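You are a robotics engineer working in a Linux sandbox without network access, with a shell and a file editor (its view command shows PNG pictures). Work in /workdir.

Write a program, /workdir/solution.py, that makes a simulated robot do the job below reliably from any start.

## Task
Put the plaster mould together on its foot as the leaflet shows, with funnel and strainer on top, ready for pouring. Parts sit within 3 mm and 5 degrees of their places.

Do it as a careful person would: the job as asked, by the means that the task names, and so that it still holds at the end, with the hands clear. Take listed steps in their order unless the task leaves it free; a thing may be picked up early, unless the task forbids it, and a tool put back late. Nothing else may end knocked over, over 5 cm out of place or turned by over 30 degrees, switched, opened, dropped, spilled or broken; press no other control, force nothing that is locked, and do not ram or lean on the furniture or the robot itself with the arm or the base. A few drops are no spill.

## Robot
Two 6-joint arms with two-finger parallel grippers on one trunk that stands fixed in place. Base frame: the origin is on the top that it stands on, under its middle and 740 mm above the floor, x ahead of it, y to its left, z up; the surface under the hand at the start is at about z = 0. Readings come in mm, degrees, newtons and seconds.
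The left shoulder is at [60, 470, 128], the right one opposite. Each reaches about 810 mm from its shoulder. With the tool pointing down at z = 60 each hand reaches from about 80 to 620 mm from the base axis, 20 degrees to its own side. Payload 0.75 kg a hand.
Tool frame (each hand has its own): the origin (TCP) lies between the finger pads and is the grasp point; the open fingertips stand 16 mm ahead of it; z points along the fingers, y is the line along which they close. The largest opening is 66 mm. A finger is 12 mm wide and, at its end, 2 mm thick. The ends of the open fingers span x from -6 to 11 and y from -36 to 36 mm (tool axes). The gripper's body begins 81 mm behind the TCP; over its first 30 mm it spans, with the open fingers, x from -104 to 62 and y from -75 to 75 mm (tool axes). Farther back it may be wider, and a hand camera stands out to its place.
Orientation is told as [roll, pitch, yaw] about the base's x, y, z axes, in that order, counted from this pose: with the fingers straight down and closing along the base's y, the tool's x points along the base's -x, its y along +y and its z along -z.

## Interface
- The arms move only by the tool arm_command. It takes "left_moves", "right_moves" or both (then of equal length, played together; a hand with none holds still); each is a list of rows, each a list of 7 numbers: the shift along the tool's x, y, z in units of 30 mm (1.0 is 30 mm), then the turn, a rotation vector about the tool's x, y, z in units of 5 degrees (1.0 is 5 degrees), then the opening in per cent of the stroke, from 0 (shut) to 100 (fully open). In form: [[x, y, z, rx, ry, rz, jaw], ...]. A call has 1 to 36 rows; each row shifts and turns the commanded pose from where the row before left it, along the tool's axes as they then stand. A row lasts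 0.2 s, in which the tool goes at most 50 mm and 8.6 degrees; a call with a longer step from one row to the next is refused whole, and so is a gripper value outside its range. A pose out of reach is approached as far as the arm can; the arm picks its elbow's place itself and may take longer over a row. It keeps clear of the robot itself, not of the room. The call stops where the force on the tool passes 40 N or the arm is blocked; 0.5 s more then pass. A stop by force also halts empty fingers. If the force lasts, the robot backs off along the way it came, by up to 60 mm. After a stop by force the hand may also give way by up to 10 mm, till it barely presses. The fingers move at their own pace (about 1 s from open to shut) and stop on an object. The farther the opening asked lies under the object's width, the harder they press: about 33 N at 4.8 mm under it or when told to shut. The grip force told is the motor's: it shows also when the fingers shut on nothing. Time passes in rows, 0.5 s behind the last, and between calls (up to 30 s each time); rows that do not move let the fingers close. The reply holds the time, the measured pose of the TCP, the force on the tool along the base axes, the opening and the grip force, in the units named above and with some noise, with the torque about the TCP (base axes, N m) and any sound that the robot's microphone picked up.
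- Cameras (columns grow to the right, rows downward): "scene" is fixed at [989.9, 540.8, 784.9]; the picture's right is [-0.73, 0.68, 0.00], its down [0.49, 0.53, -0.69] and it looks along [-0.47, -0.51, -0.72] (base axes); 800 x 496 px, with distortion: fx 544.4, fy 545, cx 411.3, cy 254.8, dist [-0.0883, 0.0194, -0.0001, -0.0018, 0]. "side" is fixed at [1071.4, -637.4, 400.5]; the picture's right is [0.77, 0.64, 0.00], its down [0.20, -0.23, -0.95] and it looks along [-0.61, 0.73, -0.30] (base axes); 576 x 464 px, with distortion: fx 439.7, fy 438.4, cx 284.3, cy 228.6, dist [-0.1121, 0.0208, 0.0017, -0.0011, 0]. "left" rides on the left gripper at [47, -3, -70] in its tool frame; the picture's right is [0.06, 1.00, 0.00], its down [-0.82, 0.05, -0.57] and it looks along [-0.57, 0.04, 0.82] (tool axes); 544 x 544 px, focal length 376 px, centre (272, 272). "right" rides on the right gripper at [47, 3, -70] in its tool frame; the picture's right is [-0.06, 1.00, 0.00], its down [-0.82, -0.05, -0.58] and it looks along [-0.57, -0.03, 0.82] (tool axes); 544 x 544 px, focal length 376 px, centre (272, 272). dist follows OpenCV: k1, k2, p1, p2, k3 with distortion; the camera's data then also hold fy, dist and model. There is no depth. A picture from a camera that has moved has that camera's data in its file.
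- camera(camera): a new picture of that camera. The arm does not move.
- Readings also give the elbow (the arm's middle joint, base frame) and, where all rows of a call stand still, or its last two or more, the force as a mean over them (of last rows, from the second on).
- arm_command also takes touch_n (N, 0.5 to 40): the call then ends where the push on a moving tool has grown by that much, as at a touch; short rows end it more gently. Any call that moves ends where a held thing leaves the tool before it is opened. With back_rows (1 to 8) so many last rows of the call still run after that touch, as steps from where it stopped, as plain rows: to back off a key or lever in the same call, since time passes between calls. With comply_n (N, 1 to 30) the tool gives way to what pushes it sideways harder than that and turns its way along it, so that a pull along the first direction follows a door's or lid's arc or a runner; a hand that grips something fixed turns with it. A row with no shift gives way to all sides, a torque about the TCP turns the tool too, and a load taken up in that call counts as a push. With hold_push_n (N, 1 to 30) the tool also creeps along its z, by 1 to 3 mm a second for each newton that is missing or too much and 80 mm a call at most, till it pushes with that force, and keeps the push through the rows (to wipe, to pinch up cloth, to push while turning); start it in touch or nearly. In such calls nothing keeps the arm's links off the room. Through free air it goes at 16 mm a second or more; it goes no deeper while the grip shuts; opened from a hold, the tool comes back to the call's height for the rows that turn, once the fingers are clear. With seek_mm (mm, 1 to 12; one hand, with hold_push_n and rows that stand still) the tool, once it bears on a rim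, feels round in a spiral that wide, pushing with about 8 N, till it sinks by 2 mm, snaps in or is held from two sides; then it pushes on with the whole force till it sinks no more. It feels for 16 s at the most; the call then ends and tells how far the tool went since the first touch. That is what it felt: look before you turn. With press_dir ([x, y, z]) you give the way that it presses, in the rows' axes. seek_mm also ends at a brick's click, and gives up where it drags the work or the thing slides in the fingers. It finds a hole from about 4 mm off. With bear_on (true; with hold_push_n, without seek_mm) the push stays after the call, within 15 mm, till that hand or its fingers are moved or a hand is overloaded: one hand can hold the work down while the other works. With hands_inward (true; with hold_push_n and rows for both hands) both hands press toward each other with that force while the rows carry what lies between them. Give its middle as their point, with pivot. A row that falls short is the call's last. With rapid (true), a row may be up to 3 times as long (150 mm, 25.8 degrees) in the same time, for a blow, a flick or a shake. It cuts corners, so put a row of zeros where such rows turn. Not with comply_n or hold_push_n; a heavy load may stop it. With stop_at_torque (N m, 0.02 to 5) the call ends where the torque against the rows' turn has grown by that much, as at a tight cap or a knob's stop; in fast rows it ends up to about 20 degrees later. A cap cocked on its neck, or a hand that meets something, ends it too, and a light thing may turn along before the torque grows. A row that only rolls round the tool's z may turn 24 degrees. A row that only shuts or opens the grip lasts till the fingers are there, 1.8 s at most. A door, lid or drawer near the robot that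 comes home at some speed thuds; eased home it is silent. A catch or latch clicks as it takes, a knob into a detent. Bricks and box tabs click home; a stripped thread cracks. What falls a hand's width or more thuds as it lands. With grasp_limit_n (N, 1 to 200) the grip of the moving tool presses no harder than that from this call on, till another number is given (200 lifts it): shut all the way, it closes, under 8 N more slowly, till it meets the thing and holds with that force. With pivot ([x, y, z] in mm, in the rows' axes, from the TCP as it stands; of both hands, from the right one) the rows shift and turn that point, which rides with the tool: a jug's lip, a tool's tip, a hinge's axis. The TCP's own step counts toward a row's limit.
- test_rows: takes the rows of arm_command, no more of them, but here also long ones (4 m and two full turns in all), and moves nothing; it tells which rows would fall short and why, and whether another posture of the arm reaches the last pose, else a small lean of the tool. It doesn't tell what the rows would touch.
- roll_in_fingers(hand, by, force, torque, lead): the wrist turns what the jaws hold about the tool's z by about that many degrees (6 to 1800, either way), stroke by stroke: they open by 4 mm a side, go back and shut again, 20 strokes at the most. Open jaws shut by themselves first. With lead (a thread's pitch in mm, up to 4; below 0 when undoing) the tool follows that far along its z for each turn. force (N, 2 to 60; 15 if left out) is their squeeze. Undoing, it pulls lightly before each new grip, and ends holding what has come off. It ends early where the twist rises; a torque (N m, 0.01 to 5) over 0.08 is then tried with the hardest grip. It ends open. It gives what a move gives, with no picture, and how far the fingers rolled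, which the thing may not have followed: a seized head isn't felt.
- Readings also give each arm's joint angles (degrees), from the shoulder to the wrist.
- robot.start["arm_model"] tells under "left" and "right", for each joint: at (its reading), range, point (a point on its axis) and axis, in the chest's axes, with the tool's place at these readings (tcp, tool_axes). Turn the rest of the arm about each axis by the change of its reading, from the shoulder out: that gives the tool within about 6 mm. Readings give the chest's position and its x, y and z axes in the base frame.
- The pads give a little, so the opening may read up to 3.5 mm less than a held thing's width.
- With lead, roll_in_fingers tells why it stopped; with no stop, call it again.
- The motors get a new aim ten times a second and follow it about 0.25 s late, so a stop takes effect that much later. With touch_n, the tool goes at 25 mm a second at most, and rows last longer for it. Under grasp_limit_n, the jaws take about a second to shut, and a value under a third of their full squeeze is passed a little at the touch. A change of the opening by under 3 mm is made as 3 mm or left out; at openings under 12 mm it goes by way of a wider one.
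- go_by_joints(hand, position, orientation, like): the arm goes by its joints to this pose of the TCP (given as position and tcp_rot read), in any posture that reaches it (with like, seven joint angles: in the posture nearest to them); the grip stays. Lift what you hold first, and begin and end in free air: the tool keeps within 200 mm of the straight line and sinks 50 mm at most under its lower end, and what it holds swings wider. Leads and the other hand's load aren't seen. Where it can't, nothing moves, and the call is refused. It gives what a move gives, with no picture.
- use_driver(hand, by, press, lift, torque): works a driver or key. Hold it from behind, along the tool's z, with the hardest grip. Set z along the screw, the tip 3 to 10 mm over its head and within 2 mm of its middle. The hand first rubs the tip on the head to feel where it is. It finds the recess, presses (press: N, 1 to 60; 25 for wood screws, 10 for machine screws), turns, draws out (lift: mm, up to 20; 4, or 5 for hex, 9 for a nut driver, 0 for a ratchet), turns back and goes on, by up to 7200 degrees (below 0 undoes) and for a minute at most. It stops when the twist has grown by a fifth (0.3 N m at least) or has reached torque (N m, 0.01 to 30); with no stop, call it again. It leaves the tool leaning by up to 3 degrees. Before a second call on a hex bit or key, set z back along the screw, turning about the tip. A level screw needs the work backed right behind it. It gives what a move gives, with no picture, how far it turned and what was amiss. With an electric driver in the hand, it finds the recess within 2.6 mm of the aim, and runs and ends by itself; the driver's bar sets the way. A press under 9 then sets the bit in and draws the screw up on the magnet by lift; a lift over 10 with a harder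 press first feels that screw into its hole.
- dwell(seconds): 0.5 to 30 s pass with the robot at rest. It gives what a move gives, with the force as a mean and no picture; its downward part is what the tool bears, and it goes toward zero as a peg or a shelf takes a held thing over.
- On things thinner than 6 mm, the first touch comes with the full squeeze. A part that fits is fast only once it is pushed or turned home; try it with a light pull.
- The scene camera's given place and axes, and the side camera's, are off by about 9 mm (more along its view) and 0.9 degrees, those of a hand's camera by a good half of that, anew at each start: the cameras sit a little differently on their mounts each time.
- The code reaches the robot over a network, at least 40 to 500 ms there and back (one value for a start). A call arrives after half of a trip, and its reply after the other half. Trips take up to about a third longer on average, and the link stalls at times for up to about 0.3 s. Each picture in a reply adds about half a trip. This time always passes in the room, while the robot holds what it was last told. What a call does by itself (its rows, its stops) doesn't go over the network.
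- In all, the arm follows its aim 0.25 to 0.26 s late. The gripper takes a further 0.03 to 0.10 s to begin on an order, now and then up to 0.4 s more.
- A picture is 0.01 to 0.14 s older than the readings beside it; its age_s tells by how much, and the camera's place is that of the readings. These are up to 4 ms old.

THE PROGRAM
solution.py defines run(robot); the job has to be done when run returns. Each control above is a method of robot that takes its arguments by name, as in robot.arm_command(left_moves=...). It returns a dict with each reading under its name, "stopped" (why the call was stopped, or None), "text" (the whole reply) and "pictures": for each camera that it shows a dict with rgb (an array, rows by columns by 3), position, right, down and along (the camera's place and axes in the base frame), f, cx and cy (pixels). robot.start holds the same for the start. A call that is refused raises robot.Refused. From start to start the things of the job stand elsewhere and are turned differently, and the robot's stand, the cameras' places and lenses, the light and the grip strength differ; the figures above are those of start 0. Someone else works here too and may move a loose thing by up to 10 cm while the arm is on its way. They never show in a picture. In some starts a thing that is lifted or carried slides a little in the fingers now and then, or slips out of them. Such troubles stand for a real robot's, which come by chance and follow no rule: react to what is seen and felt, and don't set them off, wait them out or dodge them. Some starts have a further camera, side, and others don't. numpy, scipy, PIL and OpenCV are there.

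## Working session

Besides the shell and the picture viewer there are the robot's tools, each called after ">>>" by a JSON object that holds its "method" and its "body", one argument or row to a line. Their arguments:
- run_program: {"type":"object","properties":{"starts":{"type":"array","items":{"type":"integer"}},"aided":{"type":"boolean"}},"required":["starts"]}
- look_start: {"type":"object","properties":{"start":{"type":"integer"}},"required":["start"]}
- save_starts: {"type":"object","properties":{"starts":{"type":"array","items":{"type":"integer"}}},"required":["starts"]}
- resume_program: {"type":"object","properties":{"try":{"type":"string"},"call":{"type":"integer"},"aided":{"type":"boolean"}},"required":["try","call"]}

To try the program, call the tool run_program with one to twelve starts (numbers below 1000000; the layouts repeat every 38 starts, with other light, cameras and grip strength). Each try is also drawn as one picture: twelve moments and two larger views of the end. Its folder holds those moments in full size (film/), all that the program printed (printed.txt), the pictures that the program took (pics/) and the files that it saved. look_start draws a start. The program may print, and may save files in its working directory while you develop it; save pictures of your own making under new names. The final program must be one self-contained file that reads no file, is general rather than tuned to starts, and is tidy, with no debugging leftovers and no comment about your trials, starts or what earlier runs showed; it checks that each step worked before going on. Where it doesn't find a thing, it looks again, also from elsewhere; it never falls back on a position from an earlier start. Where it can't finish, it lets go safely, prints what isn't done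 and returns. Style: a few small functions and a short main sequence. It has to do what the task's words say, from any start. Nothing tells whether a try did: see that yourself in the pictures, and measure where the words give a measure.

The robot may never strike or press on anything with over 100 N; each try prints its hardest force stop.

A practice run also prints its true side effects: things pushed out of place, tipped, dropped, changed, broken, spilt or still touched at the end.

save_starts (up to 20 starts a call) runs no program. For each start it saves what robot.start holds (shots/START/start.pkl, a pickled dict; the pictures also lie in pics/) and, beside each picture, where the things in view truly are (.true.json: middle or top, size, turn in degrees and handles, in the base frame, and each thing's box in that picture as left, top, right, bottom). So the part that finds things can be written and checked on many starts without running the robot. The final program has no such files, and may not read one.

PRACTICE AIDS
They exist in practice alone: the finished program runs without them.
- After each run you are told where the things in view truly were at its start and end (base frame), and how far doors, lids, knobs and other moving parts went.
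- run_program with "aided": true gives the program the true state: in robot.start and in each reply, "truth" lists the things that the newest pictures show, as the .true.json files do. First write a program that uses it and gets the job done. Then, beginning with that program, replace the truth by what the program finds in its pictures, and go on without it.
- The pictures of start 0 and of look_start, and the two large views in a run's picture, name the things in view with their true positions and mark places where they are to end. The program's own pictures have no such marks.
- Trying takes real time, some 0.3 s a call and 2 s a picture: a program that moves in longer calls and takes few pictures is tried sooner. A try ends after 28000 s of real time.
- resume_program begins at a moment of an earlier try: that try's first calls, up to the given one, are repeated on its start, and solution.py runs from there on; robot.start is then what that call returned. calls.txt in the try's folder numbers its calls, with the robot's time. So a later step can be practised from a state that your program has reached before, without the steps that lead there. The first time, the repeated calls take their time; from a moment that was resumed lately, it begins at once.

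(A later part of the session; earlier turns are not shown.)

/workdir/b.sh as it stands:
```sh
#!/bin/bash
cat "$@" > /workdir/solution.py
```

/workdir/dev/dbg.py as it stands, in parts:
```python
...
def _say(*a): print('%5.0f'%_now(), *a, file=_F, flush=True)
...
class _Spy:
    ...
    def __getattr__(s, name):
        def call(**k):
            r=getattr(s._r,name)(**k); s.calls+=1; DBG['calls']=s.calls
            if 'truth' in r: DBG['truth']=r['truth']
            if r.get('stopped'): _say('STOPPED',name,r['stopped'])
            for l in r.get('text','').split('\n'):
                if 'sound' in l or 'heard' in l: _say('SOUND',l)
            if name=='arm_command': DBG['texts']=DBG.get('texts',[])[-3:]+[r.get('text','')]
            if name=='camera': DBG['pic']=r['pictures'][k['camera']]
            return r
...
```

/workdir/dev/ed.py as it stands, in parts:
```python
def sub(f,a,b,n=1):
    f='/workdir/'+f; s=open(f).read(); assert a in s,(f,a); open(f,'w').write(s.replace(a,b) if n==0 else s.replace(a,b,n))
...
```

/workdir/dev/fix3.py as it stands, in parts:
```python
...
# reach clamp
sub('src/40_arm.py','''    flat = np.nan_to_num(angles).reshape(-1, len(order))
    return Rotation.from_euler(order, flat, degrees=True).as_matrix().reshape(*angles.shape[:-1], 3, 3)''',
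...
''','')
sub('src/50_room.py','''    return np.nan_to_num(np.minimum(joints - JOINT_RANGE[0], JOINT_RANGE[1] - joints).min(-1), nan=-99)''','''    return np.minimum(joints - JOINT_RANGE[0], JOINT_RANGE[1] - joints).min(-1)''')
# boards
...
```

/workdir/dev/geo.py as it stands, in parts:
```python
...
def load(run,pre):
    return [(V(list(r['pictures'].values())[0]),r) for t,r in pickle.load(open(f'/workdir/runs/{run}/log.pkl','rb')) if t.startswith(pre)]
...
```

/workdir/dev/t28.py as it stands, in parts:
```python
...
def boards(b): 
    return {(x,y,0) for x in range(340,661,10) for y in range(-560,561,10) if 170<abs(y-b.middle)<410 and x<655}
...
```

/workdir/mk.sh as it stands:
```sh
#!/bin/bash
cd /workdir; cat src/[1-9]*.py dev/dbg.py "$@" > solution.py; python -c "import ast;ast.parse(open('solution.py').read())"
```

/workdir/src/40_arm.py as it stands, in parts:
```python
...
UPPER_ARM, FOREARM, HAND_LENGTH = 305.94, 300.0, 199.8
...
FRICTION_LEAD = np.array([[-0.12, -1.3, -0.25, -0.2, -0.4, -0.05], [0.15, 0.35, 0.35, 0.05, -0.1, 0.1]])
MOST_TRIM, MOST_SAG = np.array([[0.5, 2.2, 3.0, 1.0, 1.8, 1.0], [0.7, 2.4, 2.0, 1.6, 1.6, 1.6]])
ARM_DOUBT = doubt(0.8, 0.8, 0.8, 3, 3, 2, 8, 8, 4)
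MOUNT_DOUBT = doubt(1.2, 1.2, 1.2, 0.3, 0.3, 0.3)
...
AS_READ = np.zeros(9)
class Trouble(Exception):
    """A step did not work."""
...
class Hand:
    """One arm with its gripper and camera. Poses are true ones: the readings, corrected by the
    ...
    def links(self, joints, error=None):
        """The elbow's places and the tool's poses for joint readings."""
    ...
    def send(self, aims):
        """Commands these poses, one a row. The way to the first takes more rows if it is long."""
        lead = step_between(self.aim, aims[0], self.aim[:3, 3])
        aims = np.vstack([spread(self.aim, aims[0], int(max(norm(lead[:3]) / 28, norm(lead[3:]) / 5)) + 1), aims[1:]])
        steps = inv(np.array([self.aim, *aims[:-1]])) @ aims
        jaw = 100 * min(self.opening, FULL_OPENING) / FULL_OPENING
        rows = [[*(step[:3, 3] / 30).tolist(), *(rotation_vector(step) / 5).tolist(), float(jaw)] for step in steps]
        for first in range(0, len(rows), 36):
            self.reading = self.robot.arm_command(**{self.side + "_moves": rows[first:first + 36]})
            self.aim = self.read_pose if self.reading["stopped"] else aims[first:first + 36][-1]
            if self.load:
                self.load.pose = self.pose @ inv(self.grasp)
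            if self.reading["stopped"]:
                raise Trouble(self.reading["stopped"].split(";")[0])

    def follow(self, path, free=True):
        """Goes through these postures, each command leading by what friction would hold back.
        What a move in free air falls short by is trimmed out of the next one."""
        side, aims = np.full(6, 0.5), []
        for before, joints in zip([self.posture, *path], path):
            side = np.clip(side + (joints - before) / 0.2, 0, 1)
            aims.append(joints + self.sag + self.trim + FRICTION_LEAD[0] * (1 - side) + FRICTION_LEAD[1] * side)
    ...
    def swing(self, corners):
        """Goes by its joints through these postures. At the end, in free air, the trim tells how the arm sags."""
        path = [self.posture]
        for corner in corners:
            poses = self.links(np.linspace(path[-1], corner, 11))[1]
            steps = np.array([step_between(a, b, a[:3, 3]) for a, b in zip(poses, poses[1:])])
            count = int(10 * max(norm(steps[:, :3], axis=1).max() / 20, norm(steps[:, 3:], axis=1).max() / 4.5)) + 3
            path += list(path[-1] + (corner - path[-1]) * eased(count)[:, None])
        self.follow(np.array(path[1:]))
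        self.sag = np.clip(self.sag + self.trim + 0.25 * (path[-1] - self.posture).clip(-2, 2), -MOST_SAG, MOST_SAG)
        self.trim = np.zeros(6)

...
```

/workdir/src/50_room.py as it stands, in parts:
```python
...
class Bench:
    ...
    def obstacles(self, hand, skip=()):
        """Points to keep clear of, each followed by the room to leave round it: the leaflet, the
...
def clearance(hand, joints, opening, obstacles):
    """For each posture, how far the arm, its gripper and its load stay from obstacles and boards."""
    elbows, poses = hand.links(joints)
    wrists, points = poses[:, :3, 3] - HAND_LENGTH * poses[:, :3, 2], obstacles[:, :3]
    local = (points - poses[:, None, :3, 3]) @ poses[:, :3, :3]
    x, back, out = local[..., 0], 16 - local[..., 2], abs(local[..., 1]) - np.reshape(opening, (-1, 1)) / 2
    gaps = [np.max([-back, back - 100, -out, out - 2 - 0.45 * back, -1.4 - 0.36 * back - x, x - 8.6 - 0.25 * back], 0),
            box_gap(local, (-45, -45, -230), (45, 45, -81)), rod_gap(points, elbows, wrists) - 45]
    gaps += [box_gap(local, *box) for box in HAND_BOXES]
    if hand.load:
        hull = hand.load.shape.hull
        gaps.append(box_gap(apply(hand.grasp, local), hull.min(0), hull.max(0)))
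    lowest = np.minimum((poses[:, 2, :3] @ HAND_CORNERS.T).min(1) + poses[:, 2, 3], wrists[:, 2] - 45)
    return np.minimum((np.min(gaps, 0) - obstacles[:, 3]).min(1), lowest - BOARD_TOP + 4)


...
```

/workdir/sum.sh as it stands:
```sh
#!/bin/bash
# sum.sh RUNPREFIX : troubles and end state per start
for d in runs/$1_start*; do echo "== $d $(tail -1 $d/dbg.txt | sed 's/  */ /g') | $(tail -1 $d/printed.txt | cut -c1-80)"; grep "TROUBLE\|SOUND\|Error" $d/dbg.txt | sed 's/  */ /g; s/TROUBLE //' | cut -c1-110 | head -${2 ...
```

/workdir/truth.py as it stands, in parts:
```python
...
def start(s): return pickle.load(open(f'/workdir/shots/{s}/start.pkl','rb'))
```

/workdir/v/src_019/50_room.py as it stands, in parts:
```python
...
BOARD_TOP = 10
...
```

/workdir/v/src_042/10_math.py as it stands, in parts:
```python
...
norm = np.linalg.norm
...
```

```bash
cd /workdir && python - <<'E'
import sys; sys.path.insert(0,'dev')
from ed import *
sub('src/40_arm.py','''MOST_TRIM, MOST_SAG = np.array([[0.5, 2.2, 3.0, 1.0, 1.8, 1.0], [0.7, 2.4, 2.0, 1.6, 1.6, 1.6]])
''','''MOST_TRIM, MOST_SAG = np.array([[0.5, 2.2, 3.0, 1.0, 1.8, 1.0], [5.0, 2.4, 2.0, 1.6, 1.6, 1.6]])
STICTION = np.array([0.7, 2, 2, 2, 2, 2])
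''')
sub('src/40_arm.py','''        """Commands these poses, one a row. The way to the first takes more rows if it is long."""''',
'''        """Commands these poses, one a row, as far as they are in reach. The way to the first takes more
        rows if it is long."""''')
sub('src/40_arm.py','''                raise Trouble(self.reading["stopped"].split(";")[0])
''','''                raise Trouble(self.reading["stopped"].split(";")[0])
            if "out of reach" in self.reading["text"]:
                return self.aim_here()

    def aim_here(self):
        """Takes the commanded pose to be the one that would bring the arm to where it is."""
        self.aim = self.links(self.posture + self.sag + self.trim + FRICTION_LEAD.mean(0), AS_READ)[1]
''')
sub('src/40_arm.py','''            self.aim = self.read_pose
            raise Trouble(f"the {self.side} arm falls short")''','''            self.aim_here()
            raise Trouble(f"the {self.side} arm falls short")''')
sub('src/40_arm.py','''        self.sag = np.clip(self.sag + self.trim + 0.25 * (path[-1] - self.posture).clip(-2, 2), -MOST_SAG, MOST_SAG)
''','''        lag = path[-1] - self.posture
        self.sag = np.clip(self.sag + self.trim + lag - 0.75 * lag.clip(-STICTION, STICTION), -MOST_SAG, MOST_SAG)
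''')
sub('src/50_room.py','''    """For each posture, how far the arm, its gripper and its load stay from obstacles and boards."""''',
'''    """For each posture, how far the arm, its gripper and its load stay from obstacles, boards and its pedestal."""''')
sub('src/50_room.py','''    return np.minimum((np.min(gaps, 0) - obstacles[:, 3]).min(1), lowest - BOARD_TOP + 4)
''','''    tool_out, wrist_out = norm(np.array([poses[:, :2, 3], wrists[:, :2]]) - hand.shoulder[:2], axis=2)
    around = (np.min(gaps, 0) - obstacles[:, 3]).min(1)
    return np.min([around, lowest - BOARD_TOP + 4, tool_out - 150, wrist_out - 20], 0)
''')
sub('dev/dbg.py',"                if 'sound' in l or","                if 'out of reach' in l: _say('SOUND REACH call',s.calls,l[-130:].replace('out of reach, approached as far as the arm can',''))\n                if 'sound' in l or")
E
awk 'length>120' src/*.py; ./mk.sh
cd dev; cat > t76.py <<'E'
from lib import *
class R: pass
r=R(); r.start=start(0); H={s:Hand(r,s) for s in('left','right')}
out=[]
for f in glob.glob('../runs/04*/moves.pkl'):
    for m in pickle.load(open(f,'rb')):
        h=H[m['side']]; T=h.links(m['path'])[1]; a=norm(T[:,:2,3]-h.shoulder[:2],axis=1); w=norm((T[:,:3,3]-HAND_LENGTH*T[:,:3,2]-h.shoulder)[:,:2],axis=1)
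        out.append((a.min(),a[-1],w.min(),w[-1]))
out=np.array(out); print(len(out)); print(np.percentile(out,[0,0.1,0.5,1,5],axis=0))
E
python t76.py
```

```text
1471
[[153.29 228.75 114.96 190.65]
 [196.96 232.15 131.72 194.37]
 [232.28 237.78 188.4  198.95]
 [243.48 247.7  198.77 199.51]
 [327.34 343.98 232.45 238.41]]
```

>>> {"method": "run_program", "body": {
  "starts": [23,61,99,64,102,34,3,9,17,28,12,37],
  "aided": true
}}

```text
start 23: the program ran to its end; ended at 560 s after 243 calls; force stops 0; side effects: none; picture: runs/049_start23/film.png
truly, at the start (base frame, mm): mould foot middle [470.0, -10.0, 15.0], turned 90.0 degrees; mould wall middle [548.0, -410.0, 55.0], turned -137.0 degrees; mould wall middle [497.0, -249.0, 55.0], turned -170.0 degrees; mould wall middle [394.0, -347.0, 55.0], turned 50.0 degrees; mould hoop middle [635.0, 313.0, 19.0], turned 4.0 degrees; pouring collar middle [510.0, 350.0, 25.0], turned 90.0 degrees; slip funnel middle [460.0, 225.0, 42.0], turned 180.0 degrees; slip strainer middle [336.0, 377.0, 21.0], turned -158.0 degrees; mould leaflet middle [184.0, -5.0, 133.0], turned 91.0 degrees; mould fittings board middle [495.0, 280.0, 5.0], turned 90.0 degrees; mould wall board middle [495.0, -300.0, 5.0], turned 90.0 degrees
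truly, at the end (base frame, mm): mould foot middle [471.0, -9.0, 15.0], turned 89.0 degrees; mould wall middle [499.0, -7.0, 65.0], turned -60.0 degrees; mould wall middle [455.0, 15.0, 65.0], turned 61.0 degrees; mould wall middle [458.0, -35.0, 65.0], turned -180.0 degrees; mould hoop middle [471.0, -9.0, 95.0], turned -90.0 degrees; pouring collar middle [471.0, -8.0, 119.0], turned 90.0 degrees; slip funnel middle [471.0, -8.0, 146.0], turned 91.0 degrees; slip strainer middle [470.0, 17.0, 178.0], turned 90.0 degrees; mould fittings board middle [495.0, 280.0, 5.0], turned 90.0 degrees; mould wall board middle [495.0, -300.0, 5.0], turned 90.0 degrees
The mould is ready for pouring.

start 61: the program ran to its end; ended at 656 s after 289 calls; force stops 0; side effects: none; picture: runs/049_start61/film.png
truly, at the start (base frame, mm): mould foot middle [470.0, -10.0, 15.0], turned 90.0 degrees; mould wall middle [548.0, -410.0, 55.0], turned -137.0 degrees; mould wall middle [497.0, -249.0, 55.0], turned -170.0 degrees; mould wall middle [394.0, -347.0, 55.0], turned 50.0 degrees; mould hoop middle [635.0, 313.0, 19.0], turned 4.0 degrees; pouring collar middle [510.0, 350.0, 25.0], turned 90.0 degrees; slip funnel middle [460.0, 225.0, 42.0], turned 180.0 degrees; slip strainer middle [336.0, 377.0, 21.0], turned -158.0 degrees; mould leaflet middle [184.0, -5.0, 133.0], turned 91.0 degrees; mould fittings board middle [495.0, 280.0, 5.0], turned 90.0 degrees; mould wall board middle [495.0, -300.0, 5.0], turned 90.0 degrees
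truly, at the end (base frame, mm): mould foot middle [471.0, -10.0, 15.0], turned 90.0 degrees; mould wall middle [499.0, -7.0, 65.0], turned -59.0 degrees; mould wall middle [455.0, 14.0, 65.0], turned 61.0 degrees; mould wall middle [458.0, -35.0, 65.0], turned 179.0 degrees; mould hoop middle [471.0, -10.0, 95.0], turned -90.0 degrees; pouring collar middle [472.0, -9.0, 119.0], turned 90.0 degrees; slip funnel middle [472.0, -8.0, 146.0], turned -66.0 degrees; slip strainer middle [471.0, 17.0, 178.0], turned 90.0 degrees; mould wall board middle [495.0, -300.0, 5.0], turned 90.0 degrees; mould fittings board middle [495.0, 280.0, 5.0], turned 90.0 degrees
Trouble: the wall is not where it was
Trouble: stopped in row 23 (left hand): the held thing left the tool
The mould is ready for pouring.

start 99: the program ran to its end; ended at 619 s after 290 calls; force stops 0; side effects: none; picture: runs/049_start99/film.png
truly, at the start (base frame, mm): mould foot middle [470.0, -10.0, 15.0], turned 90.0 degrees; mould wall middle [548.0, -410.0, 55.0], turned -137.0 degrees; mould wall middle [497.0, -249.0, 55.0], turned -170.0 degrees; mould wall middle [394.0, -347.0, 55.0], turned 50.0 degrees; mould hoop middle [635.0, 313.0, 19.0], turned 4.0 degrees; pouring collar middle [510.0, 350.0, 25.0], turned 90.0 degrees; slip funnel middle [460.0, 225.0, 42.0], turned 180.0 degrees; slip strainer middle [336.0, 377.0, 21.0], turned -158.0 degrees; mould leaflet middle [184.0, -5.0, 133.0], turned 91.0 degrees; mould fittings board middle [495.0, 280.0, 5.0], turned 90.0 degrees; mould wall board middle [495.0, -300.0, 5.0], turned 90.0 degrees
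truly, at the end (base frame, mm): mould foot middle [470.0, -10.0, 15.0], turned 90.0 degrees; mould wall middle [499.0, -9.0, 65.0], turned -62.0 degrees; mould wall middle [455.0, 15.0, 65.0], turned 59.0 degrees; mould wall middle [457.0, -35.0, 65.0], turned 178.0 degrees; mould hoop middle [471.0, -10.0, 95.0], turned -92.0 degrees; pouring collar middle [470.0, -10.0, 119.0], turned 90.0 degrees; slip funnel middle [470.0, -9.0, 146.0], turned 73.0 degrees; slip strainer middle [472.0, 16.0, 178.0], turned 89.0 degrees; mould wall board middle [495.0, -300.0, 5.0], turned 90.0 degrees; mould fittings board middle [495.0, 280.0, 5.0], turned 90.0 degrees
Trouble: the funnel is not where it was
The mould is ready for pouring.

start 64: the program ran to its end; ended at 801 s after 318 calls; force stops 0; side effects: none; picture: runs/049_start64/film.png
truly, at the start (base frame, mm): mould foot middle [470.0, 90.0, 15.0], turned 90.0 degrees; mould wall middle [569.0, -300.0, 55.0], turned -94.0 degrees; mould wall middle [497.0, -149.0, 55.0], turned -170.0 degrees; mould wall middle [394.0, -247.0, 55.0], turned 50.0 degrees; mould hoop middle [590.0, 345.0, 19.0], turned 100.0 degrees; pouring collar middle [510.0, 450.0, 25.0], turned 90.0 degrees; slip funnel middle [460.0, 325.0, 42.0], turned 180.0 degrees; slip strainer middle [301.0, 432.0, 13.0], turned -86.0 degrees; mould fittings board middle [495.0, 380.0, 5.0], turned 90.0 degrees; mould leaflet middle [160.0, 112.0, 133.0], turned 89.0 degrees; mould wall board middle [495.0, -200.0, 5.0], turned 90.0 degrees
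truly, at the end (base frame, mm): mould foot middle [470.0, 90.0, 15.0], turned 90.0 degrees; mould wall middle [499.0, 91.0, 65.0], turned -60.0 degrees; mould wall middle [455.0, 114.0, 65.0], turned 60.0 degrees; mould wall middle [458.0, 64.0, 65.0], turned 180.0 degrees; mould hoop middle [470.0, 90.0, 95.0], turned 89.0 degrees; pouring collar middle [470.0, 90.0, 119.0], turned 105.0 degrees; slip funnel middle [470.0, 90.0, 146.0], turned 13.0 degrees; slip strainer middle [471.0, 116.0, 178.0], turned 89.0 degrees; mould fittings board middle [495.0, 380.0, 5.0], turned 90.0 degrees; mould wall board middle [495.0, -200.0, 5.0], turned 90.0 degrees; mould leaflet middle [160.0, 112.0, 133.0], turned 89.0 degrees
The mould is ready for pouring.

start 102: the program ran to its end; ended at 912 s after 358 calls; force stops 0; side effects: none; picture: runs/049_start102/film.png
truly, at the start (base frame, mm): mould foot middle [470.0, 90.0, 15.0], turned 90.0 degrees; mould wall middle [569.0, -300.0, 55.0], turned -94.0 degrees; mould wall middle [497.0, -149.0, 55.0], turned -170.0 degrees; mould wall middle [394.0, -247.0, 55.0], turned 50.0 degrees; mould hoop middle [590.0, 345.0, 19.0], turned 100.0 degrees; pouring collar middle [510.0, 450.0, 25.0], turned 90.0 degrees; slip funnel middle [460.0, 325.0, 42.0], turned 180.0 degrees; slip strainer middle [301.0, 432.0, 13.0], turned -86.0 degrees; mould leaflet middle [160.0, 112.0, 133.0], turned 89.0 degrees; mould fittings board middle [495.0, 380.0, 5.0], turned 90.0 degrees; mould wall board middle [495.0, -200.0, 5.0], turned 90.0 degrees
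truly, at the end (base frame, mm): mould foot middle [470.0, 90.0, 15.0], turned 90.0 degrees; mould wall middle [499.0, 92.0, 65.0], turned -60.0 degrees; mould wall middle [456.0, 115.0, 65.0], turned 59.0 degrees; mould wall middle [458.0, 65.0, 65.0], turned 180.0 degrees; mould hoop middle [470.0, 90.0, 95.0], turned 90.0 degrees; pouring collar middle [471.0, 90.0, 119.0], turned 103.0 degrees; slip funnel middle [470.0, 90.0, 146.0], turned 10.0 degrees; slip strainer middle [471.0, 116.0, 178.0], turned 90.0 degrees; mould fittings board middle [495.0, 380.0, 5.0], turned 90.0 degrees; mould wall board middle [495.0, -200.0, 5.0], turned 90.0 degrees; mould leaflet middle [160.0, 112.0, 133.0], turned 89.0 degrees
The mould is ready for pouring.

start 34: the program ran to its end; ended at 984 s after 385 calls; force stops 0; side effects: none; picture: runs/049_start34/film.png
truly, at the start (base frame, mm): mould foot middle [470.0, 40.0, 15.0], turned 90.0 degrees; mould wall middle [544.0, -427.0, 20.0], turned -31.0 degrees; mould wall middle [497.0, -199.0, 55.0], turned -170.0 degrees; mould wall middle [394.0, -297.0, 55.0], turned 50.0 degrees; mould hoop middle [590.0, 295.0, 19.0], turned 100.0 degrees; pouring collar middle [510.0, 400.0, 25.0], turned 90.0 degrees; slip funnel middle [460.0, 275.0, 42.0], turned 180.0 degrees; slip strainer middle [370.0, 452.0, 21.0], turned 48.0 degrees; mould leaflet middle [190.0, 40.0, 133.0], turned 90.0 degrees; mould fittings board middle [495.0, 330.0, 5.0], turned 90.0 degrees; mould wall board middle [495.0, -250.0, 5.0], turned 90.0 degrees
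truly, at the end (base frame, mm): mould foot middle [470.0, 40.0, 15.0], turned 90.0 degrees; mould wall middle [499.0, 42.0, 65.0], turned -59.0 degrees; mould wall middle [454.0, 64.0, 65.0], turned 60.0 degrees; mould wall middle [458.0, 14.0, 65.0], turned 180.0 degrees; mould hoop middle [470.0, 40.0, 95.0], turned 89.0 degrees; pouring collar middle [470.0, 41.0, 119.0], turned 92.0 degrees; slip funnel middle [470.0, 40.0, 146.0], turned 62.0 degrees; slip strainer middle [470.0, 67.0, 178.0], turned 90.0 degrees; mould fittings board middle [495.0, 330.0, 5.0], turned 90.0 degrees; mould wall board middle [495.0, -250.0, 5.0], turned 90.0 degrees
Trouble: the wall is not where it was
Trouble: the wall cannot be brought over its seat
Trouble: stopped in row 5 (right hand): the held thing left the tool
Trouble: stopped in row 6 (left hand): the held thing left the tool
The mould is ready for pouring.

start 3: the program ran to its end; ended at 535 s after 250 calls; force stops 0; side effects: none; picture: runs/049_start3/film.png
truly, at the start (base frame, mm): mould foot middle [473.0, -58.0, 15.0], turned 90.0 degrees; mould wall middle [591.0, -402.0, 55.0], turned 105.0 degrees; mould wall middle [497.0, -299.0, 55.0], turned -170.0 degrees; mould wall middle [394.0, -397.0, 55.0], turned 50.0 degrees; mould hoop middle [590.0, 195.0, 19.0], turned 100.0 degrees; pouring collar middle [510.0, 300.0, 25.0], turned 90.0 degrees; slip funnel middle [460.0, 175.0, 42.0], turned 180.0 degrees; slip strainer middle [352.0, 280.0, 21.0], turned 93.0 degrees; mould leaflet middle [171.0, -40.0, 133.0], turned 90.0 degrees; mould fittings board middle [495.0, 230.0, 5.0], turned 90.0 degrees; mould wall board middle [495.0, -350.0, 5.0], turned 90.0 degrees
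truly, at the end (base frame, mm): mould foot middle [474.0, -58.0, 15.0], turned 90.0 degrees; mould wall middle [502.0, -56.0, 65.0], turned -60.0 degrees; mould wall middle [458.0, -34.0, 65.0], turned 60.0 degrees; mould wall middle [461.0, -84.0, 65.0], turned 180.0 degrees; mould hoop middle [474.0, -59.0, 95.0], turned 89.0 degrees; pouring collar middle [473.0, -56.0, 119.0], turned 75.0 degrees; slip funnel middle [474.0, -56.0, 146.0], turned 30.0 degrees; slip strainer middle [474.0, -31.0, 178.0], turned 90.0 degrees; mould wall board middle [495.0, -350.0, 5.0], turned 90.0 degrees; mould fittings board middle [495.0, 230.0, 5.0], turned 90.0 degrees
The mould is ready for pouring.

start 9: the program ran to its end; ended at 544 s after 234 calls; force stops 0; side effects: none; picture: runs/049_start9/film.png
truly, at the start (base frame, mm): mould foot middle [470.0, -10.0, 15.0], turned 90.0 degrees; mould wall middle [519.0, -390.0, 55.0], turned -102.0 degrees; mould wall middle [497.0, -249.0, 55.0], turned -170.0 degrees; mould wall middle [394.0, -347.0, 55.0], turned 50.0 degrees; mould hoop middle [591.0, 247.0, 19.0], turned 101.0 degrees; pouring collar middle [510.0, 351.0, 25.0], turned 91.0 degrees; slip funnel middle [461.0, 226.0, 42.0], turned -179.0 degrees; slip strainer middle [340.0, 358.0, 21.0], turned -98.0 degrees; mould leaflet middle [170.0, -6.0, 133.0], turned 88.0 degrees; mould fittings board middle [495.0, 281.0, 5.0], turned 91.0 degrees; mould wall board middle [495.0, -300.0, 5.0], turned 90.0 degrees
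truly, at the end (base frame, mm): mould foot middle [470.0, -10.0, 15.0], turned 90.0 degrees; mould wall middle [499.0, -8.0, 65.0], turned -59.0 degrees; mould wall middle [455.0, 13.0, 65.0], turned 61.0 degrees; mould wall middle [457.0, -36.0, 65.0], turned -180.0 degrees; mould hoop middle [470.0, -10.0, 95.0], turned 90.0 degrees; pouring collar middle [470.0, -10.0, 119.0], turned 150.0 degrees; slip funnel middle [471.0, -9.0, 146.0], turned 1.0 degrees; slip strainer middle [469.0, 15.0, 178.0], turned 90.0 degrees; mould wall board middle [495.0, -300.0, 5.0], turned 90.0 degrees; mould fittings board middle [495.0, 281.0, 5.0], turned 90.0 degrees
The mould is ready for pouring.

start 17: the program ran to its end; ended at 593 s after 253 calls; force stops 0; side effects: none; picture: runs/049_start17/film.png
truly, at the start (base frame, mm): mould foot middle [470.0, -10.0, 15.0], turned 90.0 degrees; mould wall middle [591.0, -352.0, 55.0], turned 105.0 degrees; mould wall middle [497.0, -249.0, 55.0], turned -170.0 degrees; mould wall middle [394.0, -347.0, 55.0], turned 50.0 degrees; mould hoop middle [592.0, 249.0, 19.0], turned 98.0 degrees; pouring collar middle [515.0, 356.0, 25.0], turned 88.0 degrees; slip funnel middle [461.0, 233.0, 42.0], turned 178.0 degrees; slip strainer middle [366.0, 419.0, 19.0], turned -104.0 degrees; mould leaflet middle [176.0, 3.0, 133.0], turned 89.0 degrees; mould fittings board middle [498.0, 287.0, 5.0], turned 88.0 degrees; mould wall board middle [495.0, -300.0, 5.0], turned 90.0 degrees
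truly, at the end (base frame, mm): mould foot middle [470.0, -10.0, 15.0], turned 90.0 degrees; mould wall middle [499.0, -6.0, 65.0], turned -59.0 degrees; mould wall middle [455.0, 15.0, 65.0], turned 62.0 degrees; mould wall middle [458.0, -36.0, 65.0], turned -179.0 degrees; mould hoop middle [471.0, -9.0, 95.0], turned 91.0 degrees; pouring collar middle [471.0, -9.0, 119.0], turned 88.0 degrees; slip funnel middle [471.0, -10.0, 146.0], turned 19.0 degrees; slip strainer middle [472.0, 15.0, 178.0], turned 91.0 degrees; mould wall board middle [495.0, -300.0, 5.0], turned 90.0 degrees; mould fittings board middle [498.0, 287.0, 5.0], turned 88.0 degrees
The mould is ready for pouring.

start 28: the program ran to its end; ended at 506 s after 242 calls; force stops 0; side effects: none; picture: runs/049_start28/film.png
truly, at the start (base frame, mm): mould foot middle [472.0, -13.0, 15.0], turned 91.0 degrees; mould wall middle [522.0, -387.0, 55.0], turned 50.0 degrees; mould wall middle [497.0, -249.0, 55.0], turned -170.0 degrees; mould wall middle [394.0, -347.0, 55.0], turned 50.0 degrees; mould hoop middle [590.0, 245.0, 19.0], turned 100.0 degrees; pouring collar middle [510.0, 350.0, 25.0], turned 90.0 degrees; slip funnel middle [460.0, 225.0, 42.0], turned 180.0 degrees; slip strainer middle [325.0, 351.0, 19.0], turned 75.0 degrees; mould leaflet middle [172.0, -3.0, 133.0], turned 93.0 degrees; mould fittings board middle [495.0, 280.0, 5.0], turned 90.0 degrees; mould wall board middle [495.0, -300.0, 5.0], turned 90.0 degrees
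truly, at the end (base frame, mm): mould foot middle [472.0, -13.0, 15.0], turned 91.0 degrees; mould wall middle [501.0, -11.0, 65.0], turned -60.0 degrees; mould wall middle [456.0, 12.0, 65.0], turned 61.0 degrees; mould wall middle [460.0, -38.0, 65.0], turned -180.0 degrees; mould hoop middle [473.0, -13.0, 95.0], turned 91.0 degrees; pouring collar middle [473.0, -13.0, 119.0], turned 90.0 degrees; slip funnel middle [473.0, -12.0, 146.0], turned 90.0 degrees; slip strainer middle [473.0, 14.0, 178.0], turned 90.0 degrees; mould wall board middle [495.0, -300.0, 5.0], turned 90.0 degrees; mould fittings board middle [495.0, 280.0, 5.0], turned 90.0 degrees
The mould is ready for pouring.

start 12: the program ran to its end; ended at 495 s after 224 calls; force stops 0; side effects: none; picture: runs/049_start12/film.png
truly, at the start (base frame, mm): mould foot middle [470.0, -10.0, 15.0], turned 90.0 degrees; mould wall middle [560.0, -392.0, 55.0], turned 163.0 degrees; mould wall middle [497.0, -249.0, 55.0], turned -170.0 degrees; mould wall middle [394.0, -347.0, 55.0], turned 50.0 degrees; mould hoop middle [590.0, 245.0, 19.0], turned 100.0 degrees; pouring collar middle [510.0, 350.0, 25.0], turned 90.0 degrees; slip funnel middle [460.0, 225.0, 42.0], turned 180.0 degrees; slip strainer middle [354.0, 315.0, 21.0], turned 97.0 degrees; mould leaflet middle [190.0, -10.0, 133.0], turned 90.0 degrees; mould fittings board middle [495.0, 280.0, 5.0], turned 90.0 degrees; mould wall board middle [495.0, -300.0, 5.0], turned 90.0 degrees
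truly, at the end (base frame, mm): mould foot middle [470.0, -10.0, 15.0], turned 90.0 degrees; mould wall middle [498.0, -9.0, 65.0], turned -60.0 degrees; mould wall middle [455.0, 15.0, 65.0], turned 59.0 degrees; mould wall middle [457.0, -36.0, 65.0], turned 180.0 degrees; mould hoop middle [470.0, -10.0, 95.0], turned 90.0 degrees; pouring collar middle [471.0, -10.0, 119.0], turned 90.0 degrees; slip funnel middle [471.0, -9.0, 146.0], turned 58.0 degrees; slip strainer middle [471.0, 17.0, 178.0], turned 90.0 degrees; mould wall board middle [495.0, -300.0, 5.0], turned 90.0 degrees; mould fittings board middle [495.0, 280.0, 5.0], turned 90.0 degrees
The mould is ready for pouring.

start 37: the program ran to its end; ended at 493 s after 218 calls; force stops 0; side effects: none; picture: runs/049_start37/film.png
truly, at the start (base frame, mm): mould foot middle [470.0, -60.0, 15.0], turned 90.0 degrees; mould wall middle [594.0, -441.0, 55.0], turned 128.0 degrees; mould wall middle [497.0, -299.0, 55.0], turned -170.0 degrees; mould wall middle [394.0, -397.0, 55.0], turned 50.0 degrees; mould hoop middle [590.0, 195.0, 19.0], turned 100.0 degrees; pouring collar middle [510.0, 300.0, 25.0], turned 90.0 degrees; slip funnel middle [460.0, 175.0, 42.0], turned 180.0 degrees; slip strainer middle [373.0, 313.0, 21.0], turned 69.0 degrees; mould leaflet middle [169.0, -54.0, 133.0], turned 90.0 degrees; mould wall board middle [495.0, -350.0, 5.0], turned 90.0 degrees; mould fittings board middle [495.0, 230.0, 5.0], turned 90.0 degrees
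truly, at the end (base frame, mm): mould foot middle [470.0, -60.0, 15.0], turned 90.0 degrees; mould wall middle [498.0, -58.0, 65.0], turned -60.0 degrees; mould wall middle [454.0, -36.0, 65.0], turned 60.0 degrees; mould wall middle [456.0, -86.0, 65.0], turned 179.0 degrees; mould hoop middle [470.0, -60.0, 95.0], turned 90.0 degrees; pouring collar middle [470.0, -60.0, 119.0], turned 78.0 degrees; slip funnel middle [471.0, -60.0, 146.0], turned 16.0 degrees; slip strainer middle [470.0, -34.0, 178.0], turned 89.0 degrees; mould wall board middle [495.0, -350.0, 5.0], turned 90.0 degrees; mould fittings board middle [495.0, 230.0, 5.0], turned 90.0 degrees
The mould is ready for pouring.
```

```bash
cd /workdir && ./sum.sh 049 10 | cut -c1-190; cat dev/ends.py; grep -B14 "cannot be brought" runs/049_start34/dbg.txt | grep -v sight | sed 's/  */ /g; s/\[ /[/g' | cut -c1-140;  grep -B16 "cannot be brought" runs/043_start26/dbg.txt | grep -v sight | sed 's/  */ /g; s/\[ /[/g' | cut -c1-140; grep -B5 -A3 "TROUBLE" runs/049_start99/dbg.txt | sed 's/  */ /g; s/\[ /[/g' | cut -c1-140
```

```text
== runs/049_start102  912 END cpu 89 views 124 | The mould is ready for pouring.
== runs/049_start12  495 END cpu 62 views 90 | The mould is ready for pouring.
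== runs/049_start17  593 END cpu 71 views 98 | The mould is ready for pouring.
== runs/049_start23  560 END cpu 73 views 96 | The mould is ready for pouring.
== runs/049_start28  506 END cpu 64 views 96 | The mould is ready for pouring.
== runs/049_start3  535 END cpu 73 views 99 | The mould is ready for pouring.
== runs/049_start34  984 END cpu 141 views 132 | The mould is ready for pouring.
 98 the wall is not where it was call 21
 157 the wall cannot be brought over its seat call 41
 214 stopped in row 5 (right hand): the held thing left the tool call 66
 729 stopped in row 6 (left hand): the held thing left the tool call 278
== runs/049_start37  493 END cpu 59 views 89 | The mould is ready for pouring.
== runs/049_start61  656 END cpu 86 views 108 | The mould is ready for pouring.
 150 the wall is not where it was call 50
 420 stopped in row 23 (left hand): the held thing left the tool call 187
== runs/049_start64  801 END cpu 88 views 111 | The mould is ready for pouring.
== runs/049_start9  544 END cpu 73 views 91 | The mould is ready for pouring.
== runs/049_start99  619 END cpu 88 views 107 | The mould is ready for pouring.
 371 the funnel is not where it was call 172
import sys,numpy as np
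# row: start, foot x y yaw, 3x wall x y yaw, hoop x y yaw, collar x y, funnel x y, strainer x y yaw
for l in sys.stdin:
    v=list(map(float,l.split())); s=int(v[0]); f=np.array(v[1:3]); fy=v[3]-90; v=v[4:]
    R=lambda a:np.array([[np.cos(np.radians(a)),-np.sin(np.radians(a))],[np.sin(np.radians(a)),np.cos(np.radians(a))]])
    w=lambda a,p:abs((a+p/2)%p-p/2); D=[];A=[]
    for k in range(3):
        x,y,a=v[3*k:3*k+3]; n=min((-60,60,180),key=lambda n:w(a-n,360))+fy
        D.append(np.linalg.norm([x,y]-f-R(n)@(12.6,25.2))); A.append(w(a-n,360))
    D+=[np.linalg.norm(v[9:11]-f),np.linalg.norm(v[12:14]-f),np.linalg.norm(v[14:16]-f),np.linalg.norm(v[16:18]-f-R(fy)@(0,26))]
    A+=[w(v[11]-90-fy,180),w(v[18]-90-fy,360)]
    print(s,'worst %.1f mm, %.0f deg'%(max(D),max(A)))
 113 collar [504.1 387.7 8.7] yaw -0.0 tilt 0.0 0.82 est-true [-4.4 -4.2 -1.1] yaw 0.0 truetilt 0
 113 wall [562.5 -393. -11.9] yaw 105.4 tilt 88.9 0.85 est-true [-5.3 5.4 -3.1] yaw 76.4 truetilt 89
 113 wall [410.1 -146.3 10.2] yaw -111.8 tilt 0.1 0.65 est-true [-0.3 4. 0.2] yaw -0.8 truetilt 0
 113 wall [401.6 -326.8 10.4] yaw 109.4 tilt 0.1 0.78 est-true [-1.9 4.2 0.3] yaw -0.6 truetilt 0
 113 PLAN wall seat right cost 1.83 grip az 18 lean 30 goal [468.4 32.3 20. ] yaw 120.0 tilt 0.0 call 26
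 134 jaw right 0 -> 32.8
 136 PLAN wall seat right cost 0.72 grip az 18 lean 30 goal [468.4 32.3 20. ] yaw 120.0 tilt 0.0 call 36
 157 locate 14 left [0.4 -0.4 0.4 -3.1 0.6 -0.6 6. -1.3 -0.3] [0.73]
 157 at [-49.7 28.6 47.2] yaw 121.1 tilt 4.6 w 32.0 trim [-0. -0.5 0.6 0.1 -0.1 0.2]
 157 TROUBLE the wall cannot be brought over its seat call 41
 584 jaw left 0 -> 25.6
 585 PLAN funnel air left cost 4.72 grip az 90 lean 180 goal [470. 88.8 230. ] yaw -110.0 tilt 90.0 call 227
 602 PLAN funnel seat right cost 3.07 grip az 164 lean 48 goal [473.6 88.8 113.6] yaw 15.0 tilt 0.0 call 229
 627 jaw right 0 -> 4.0
 629 jaw left 40 -> 39.7
 631 PLAN funnel seat right cost 1.16 grip az 164 lean 48 goal [473.6 88.8 113.6] yaw 15.0 tilt 0.0 call 242
 673 locate 85 left [0.1 -0.4 0.2 1.3 -2.5 -2.9 -8. -6.5 -2.3] [0.69, 0.72, 0.64, 0.71, 0.7, 0.63]
 673 at [1.4 -1.2 153.7] yaw 15.1 tilt 2.1 w 3.8 trim [0.3 -0.5 0.6 -0. -0.4 -0.1]
 673 TROUBLE the funnel cannot be brought over its seat call 250
 360 built wall [0.8 0.2 20.1] yaw -0.3 tilt 0.0 0.80 255 est-true [-0. 0.7 -0. ] yaw 1.7 truetilt 0 
 360 built hoop [0.6 -0.1 86. ] yaw -90.6 tilt 0.0 0.75 479 est-true [-0.4 -0.1 -0.1] yaw 2.4 truetilt 0 
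 360 built collar [-0.4 -0.3 103.3] yaw 0.0 tilt 0.1 0.68 398 est-true [0.6 -0.3 -0.6] yaw 0.0 truetilt 0 
 360 PLAN funnel air left cost 2.90 grip az 90 lean 180 goal [400. 175.8 160. ] yaw -110.0 tilt 90.0 call 170
 371 sight 66 funnel 0.07 moved [0. -0. 0. 0. 0. 0.] est-true [-86.2 8. -0.6] yaw 0.0 truetilt 180
 371 TROUBLE the funnel is not where it was call 172
 373 jaw left 66 -> 66.1
 375 jaw right 66 -> 65.5
 389 survey 67 left [0.2 -0.2 0.4 2.3 -2.1 5.8 -6.7 5.4 -0.3] ['foot', 'wall', 'hoop', 'collar', 'wall', 'wall', 'strainer', 'funnel']
```

```bash
cd /workdir && ./b.sh src/[1-9]*.py && python -m py_compile solution.py && python dev/unused.py; awk 'length>120' solution.py | wc -l; grep -n "truth\|pickle\|open(\|DBG" solution.py; wc -l solution.py; rm -rf v/src_050; cp -r src v/src_050
```

```text
once ['run']
undefined set()
long adjust 34
long viewpoints 27
long plan 28
0
1870 solution.py
```

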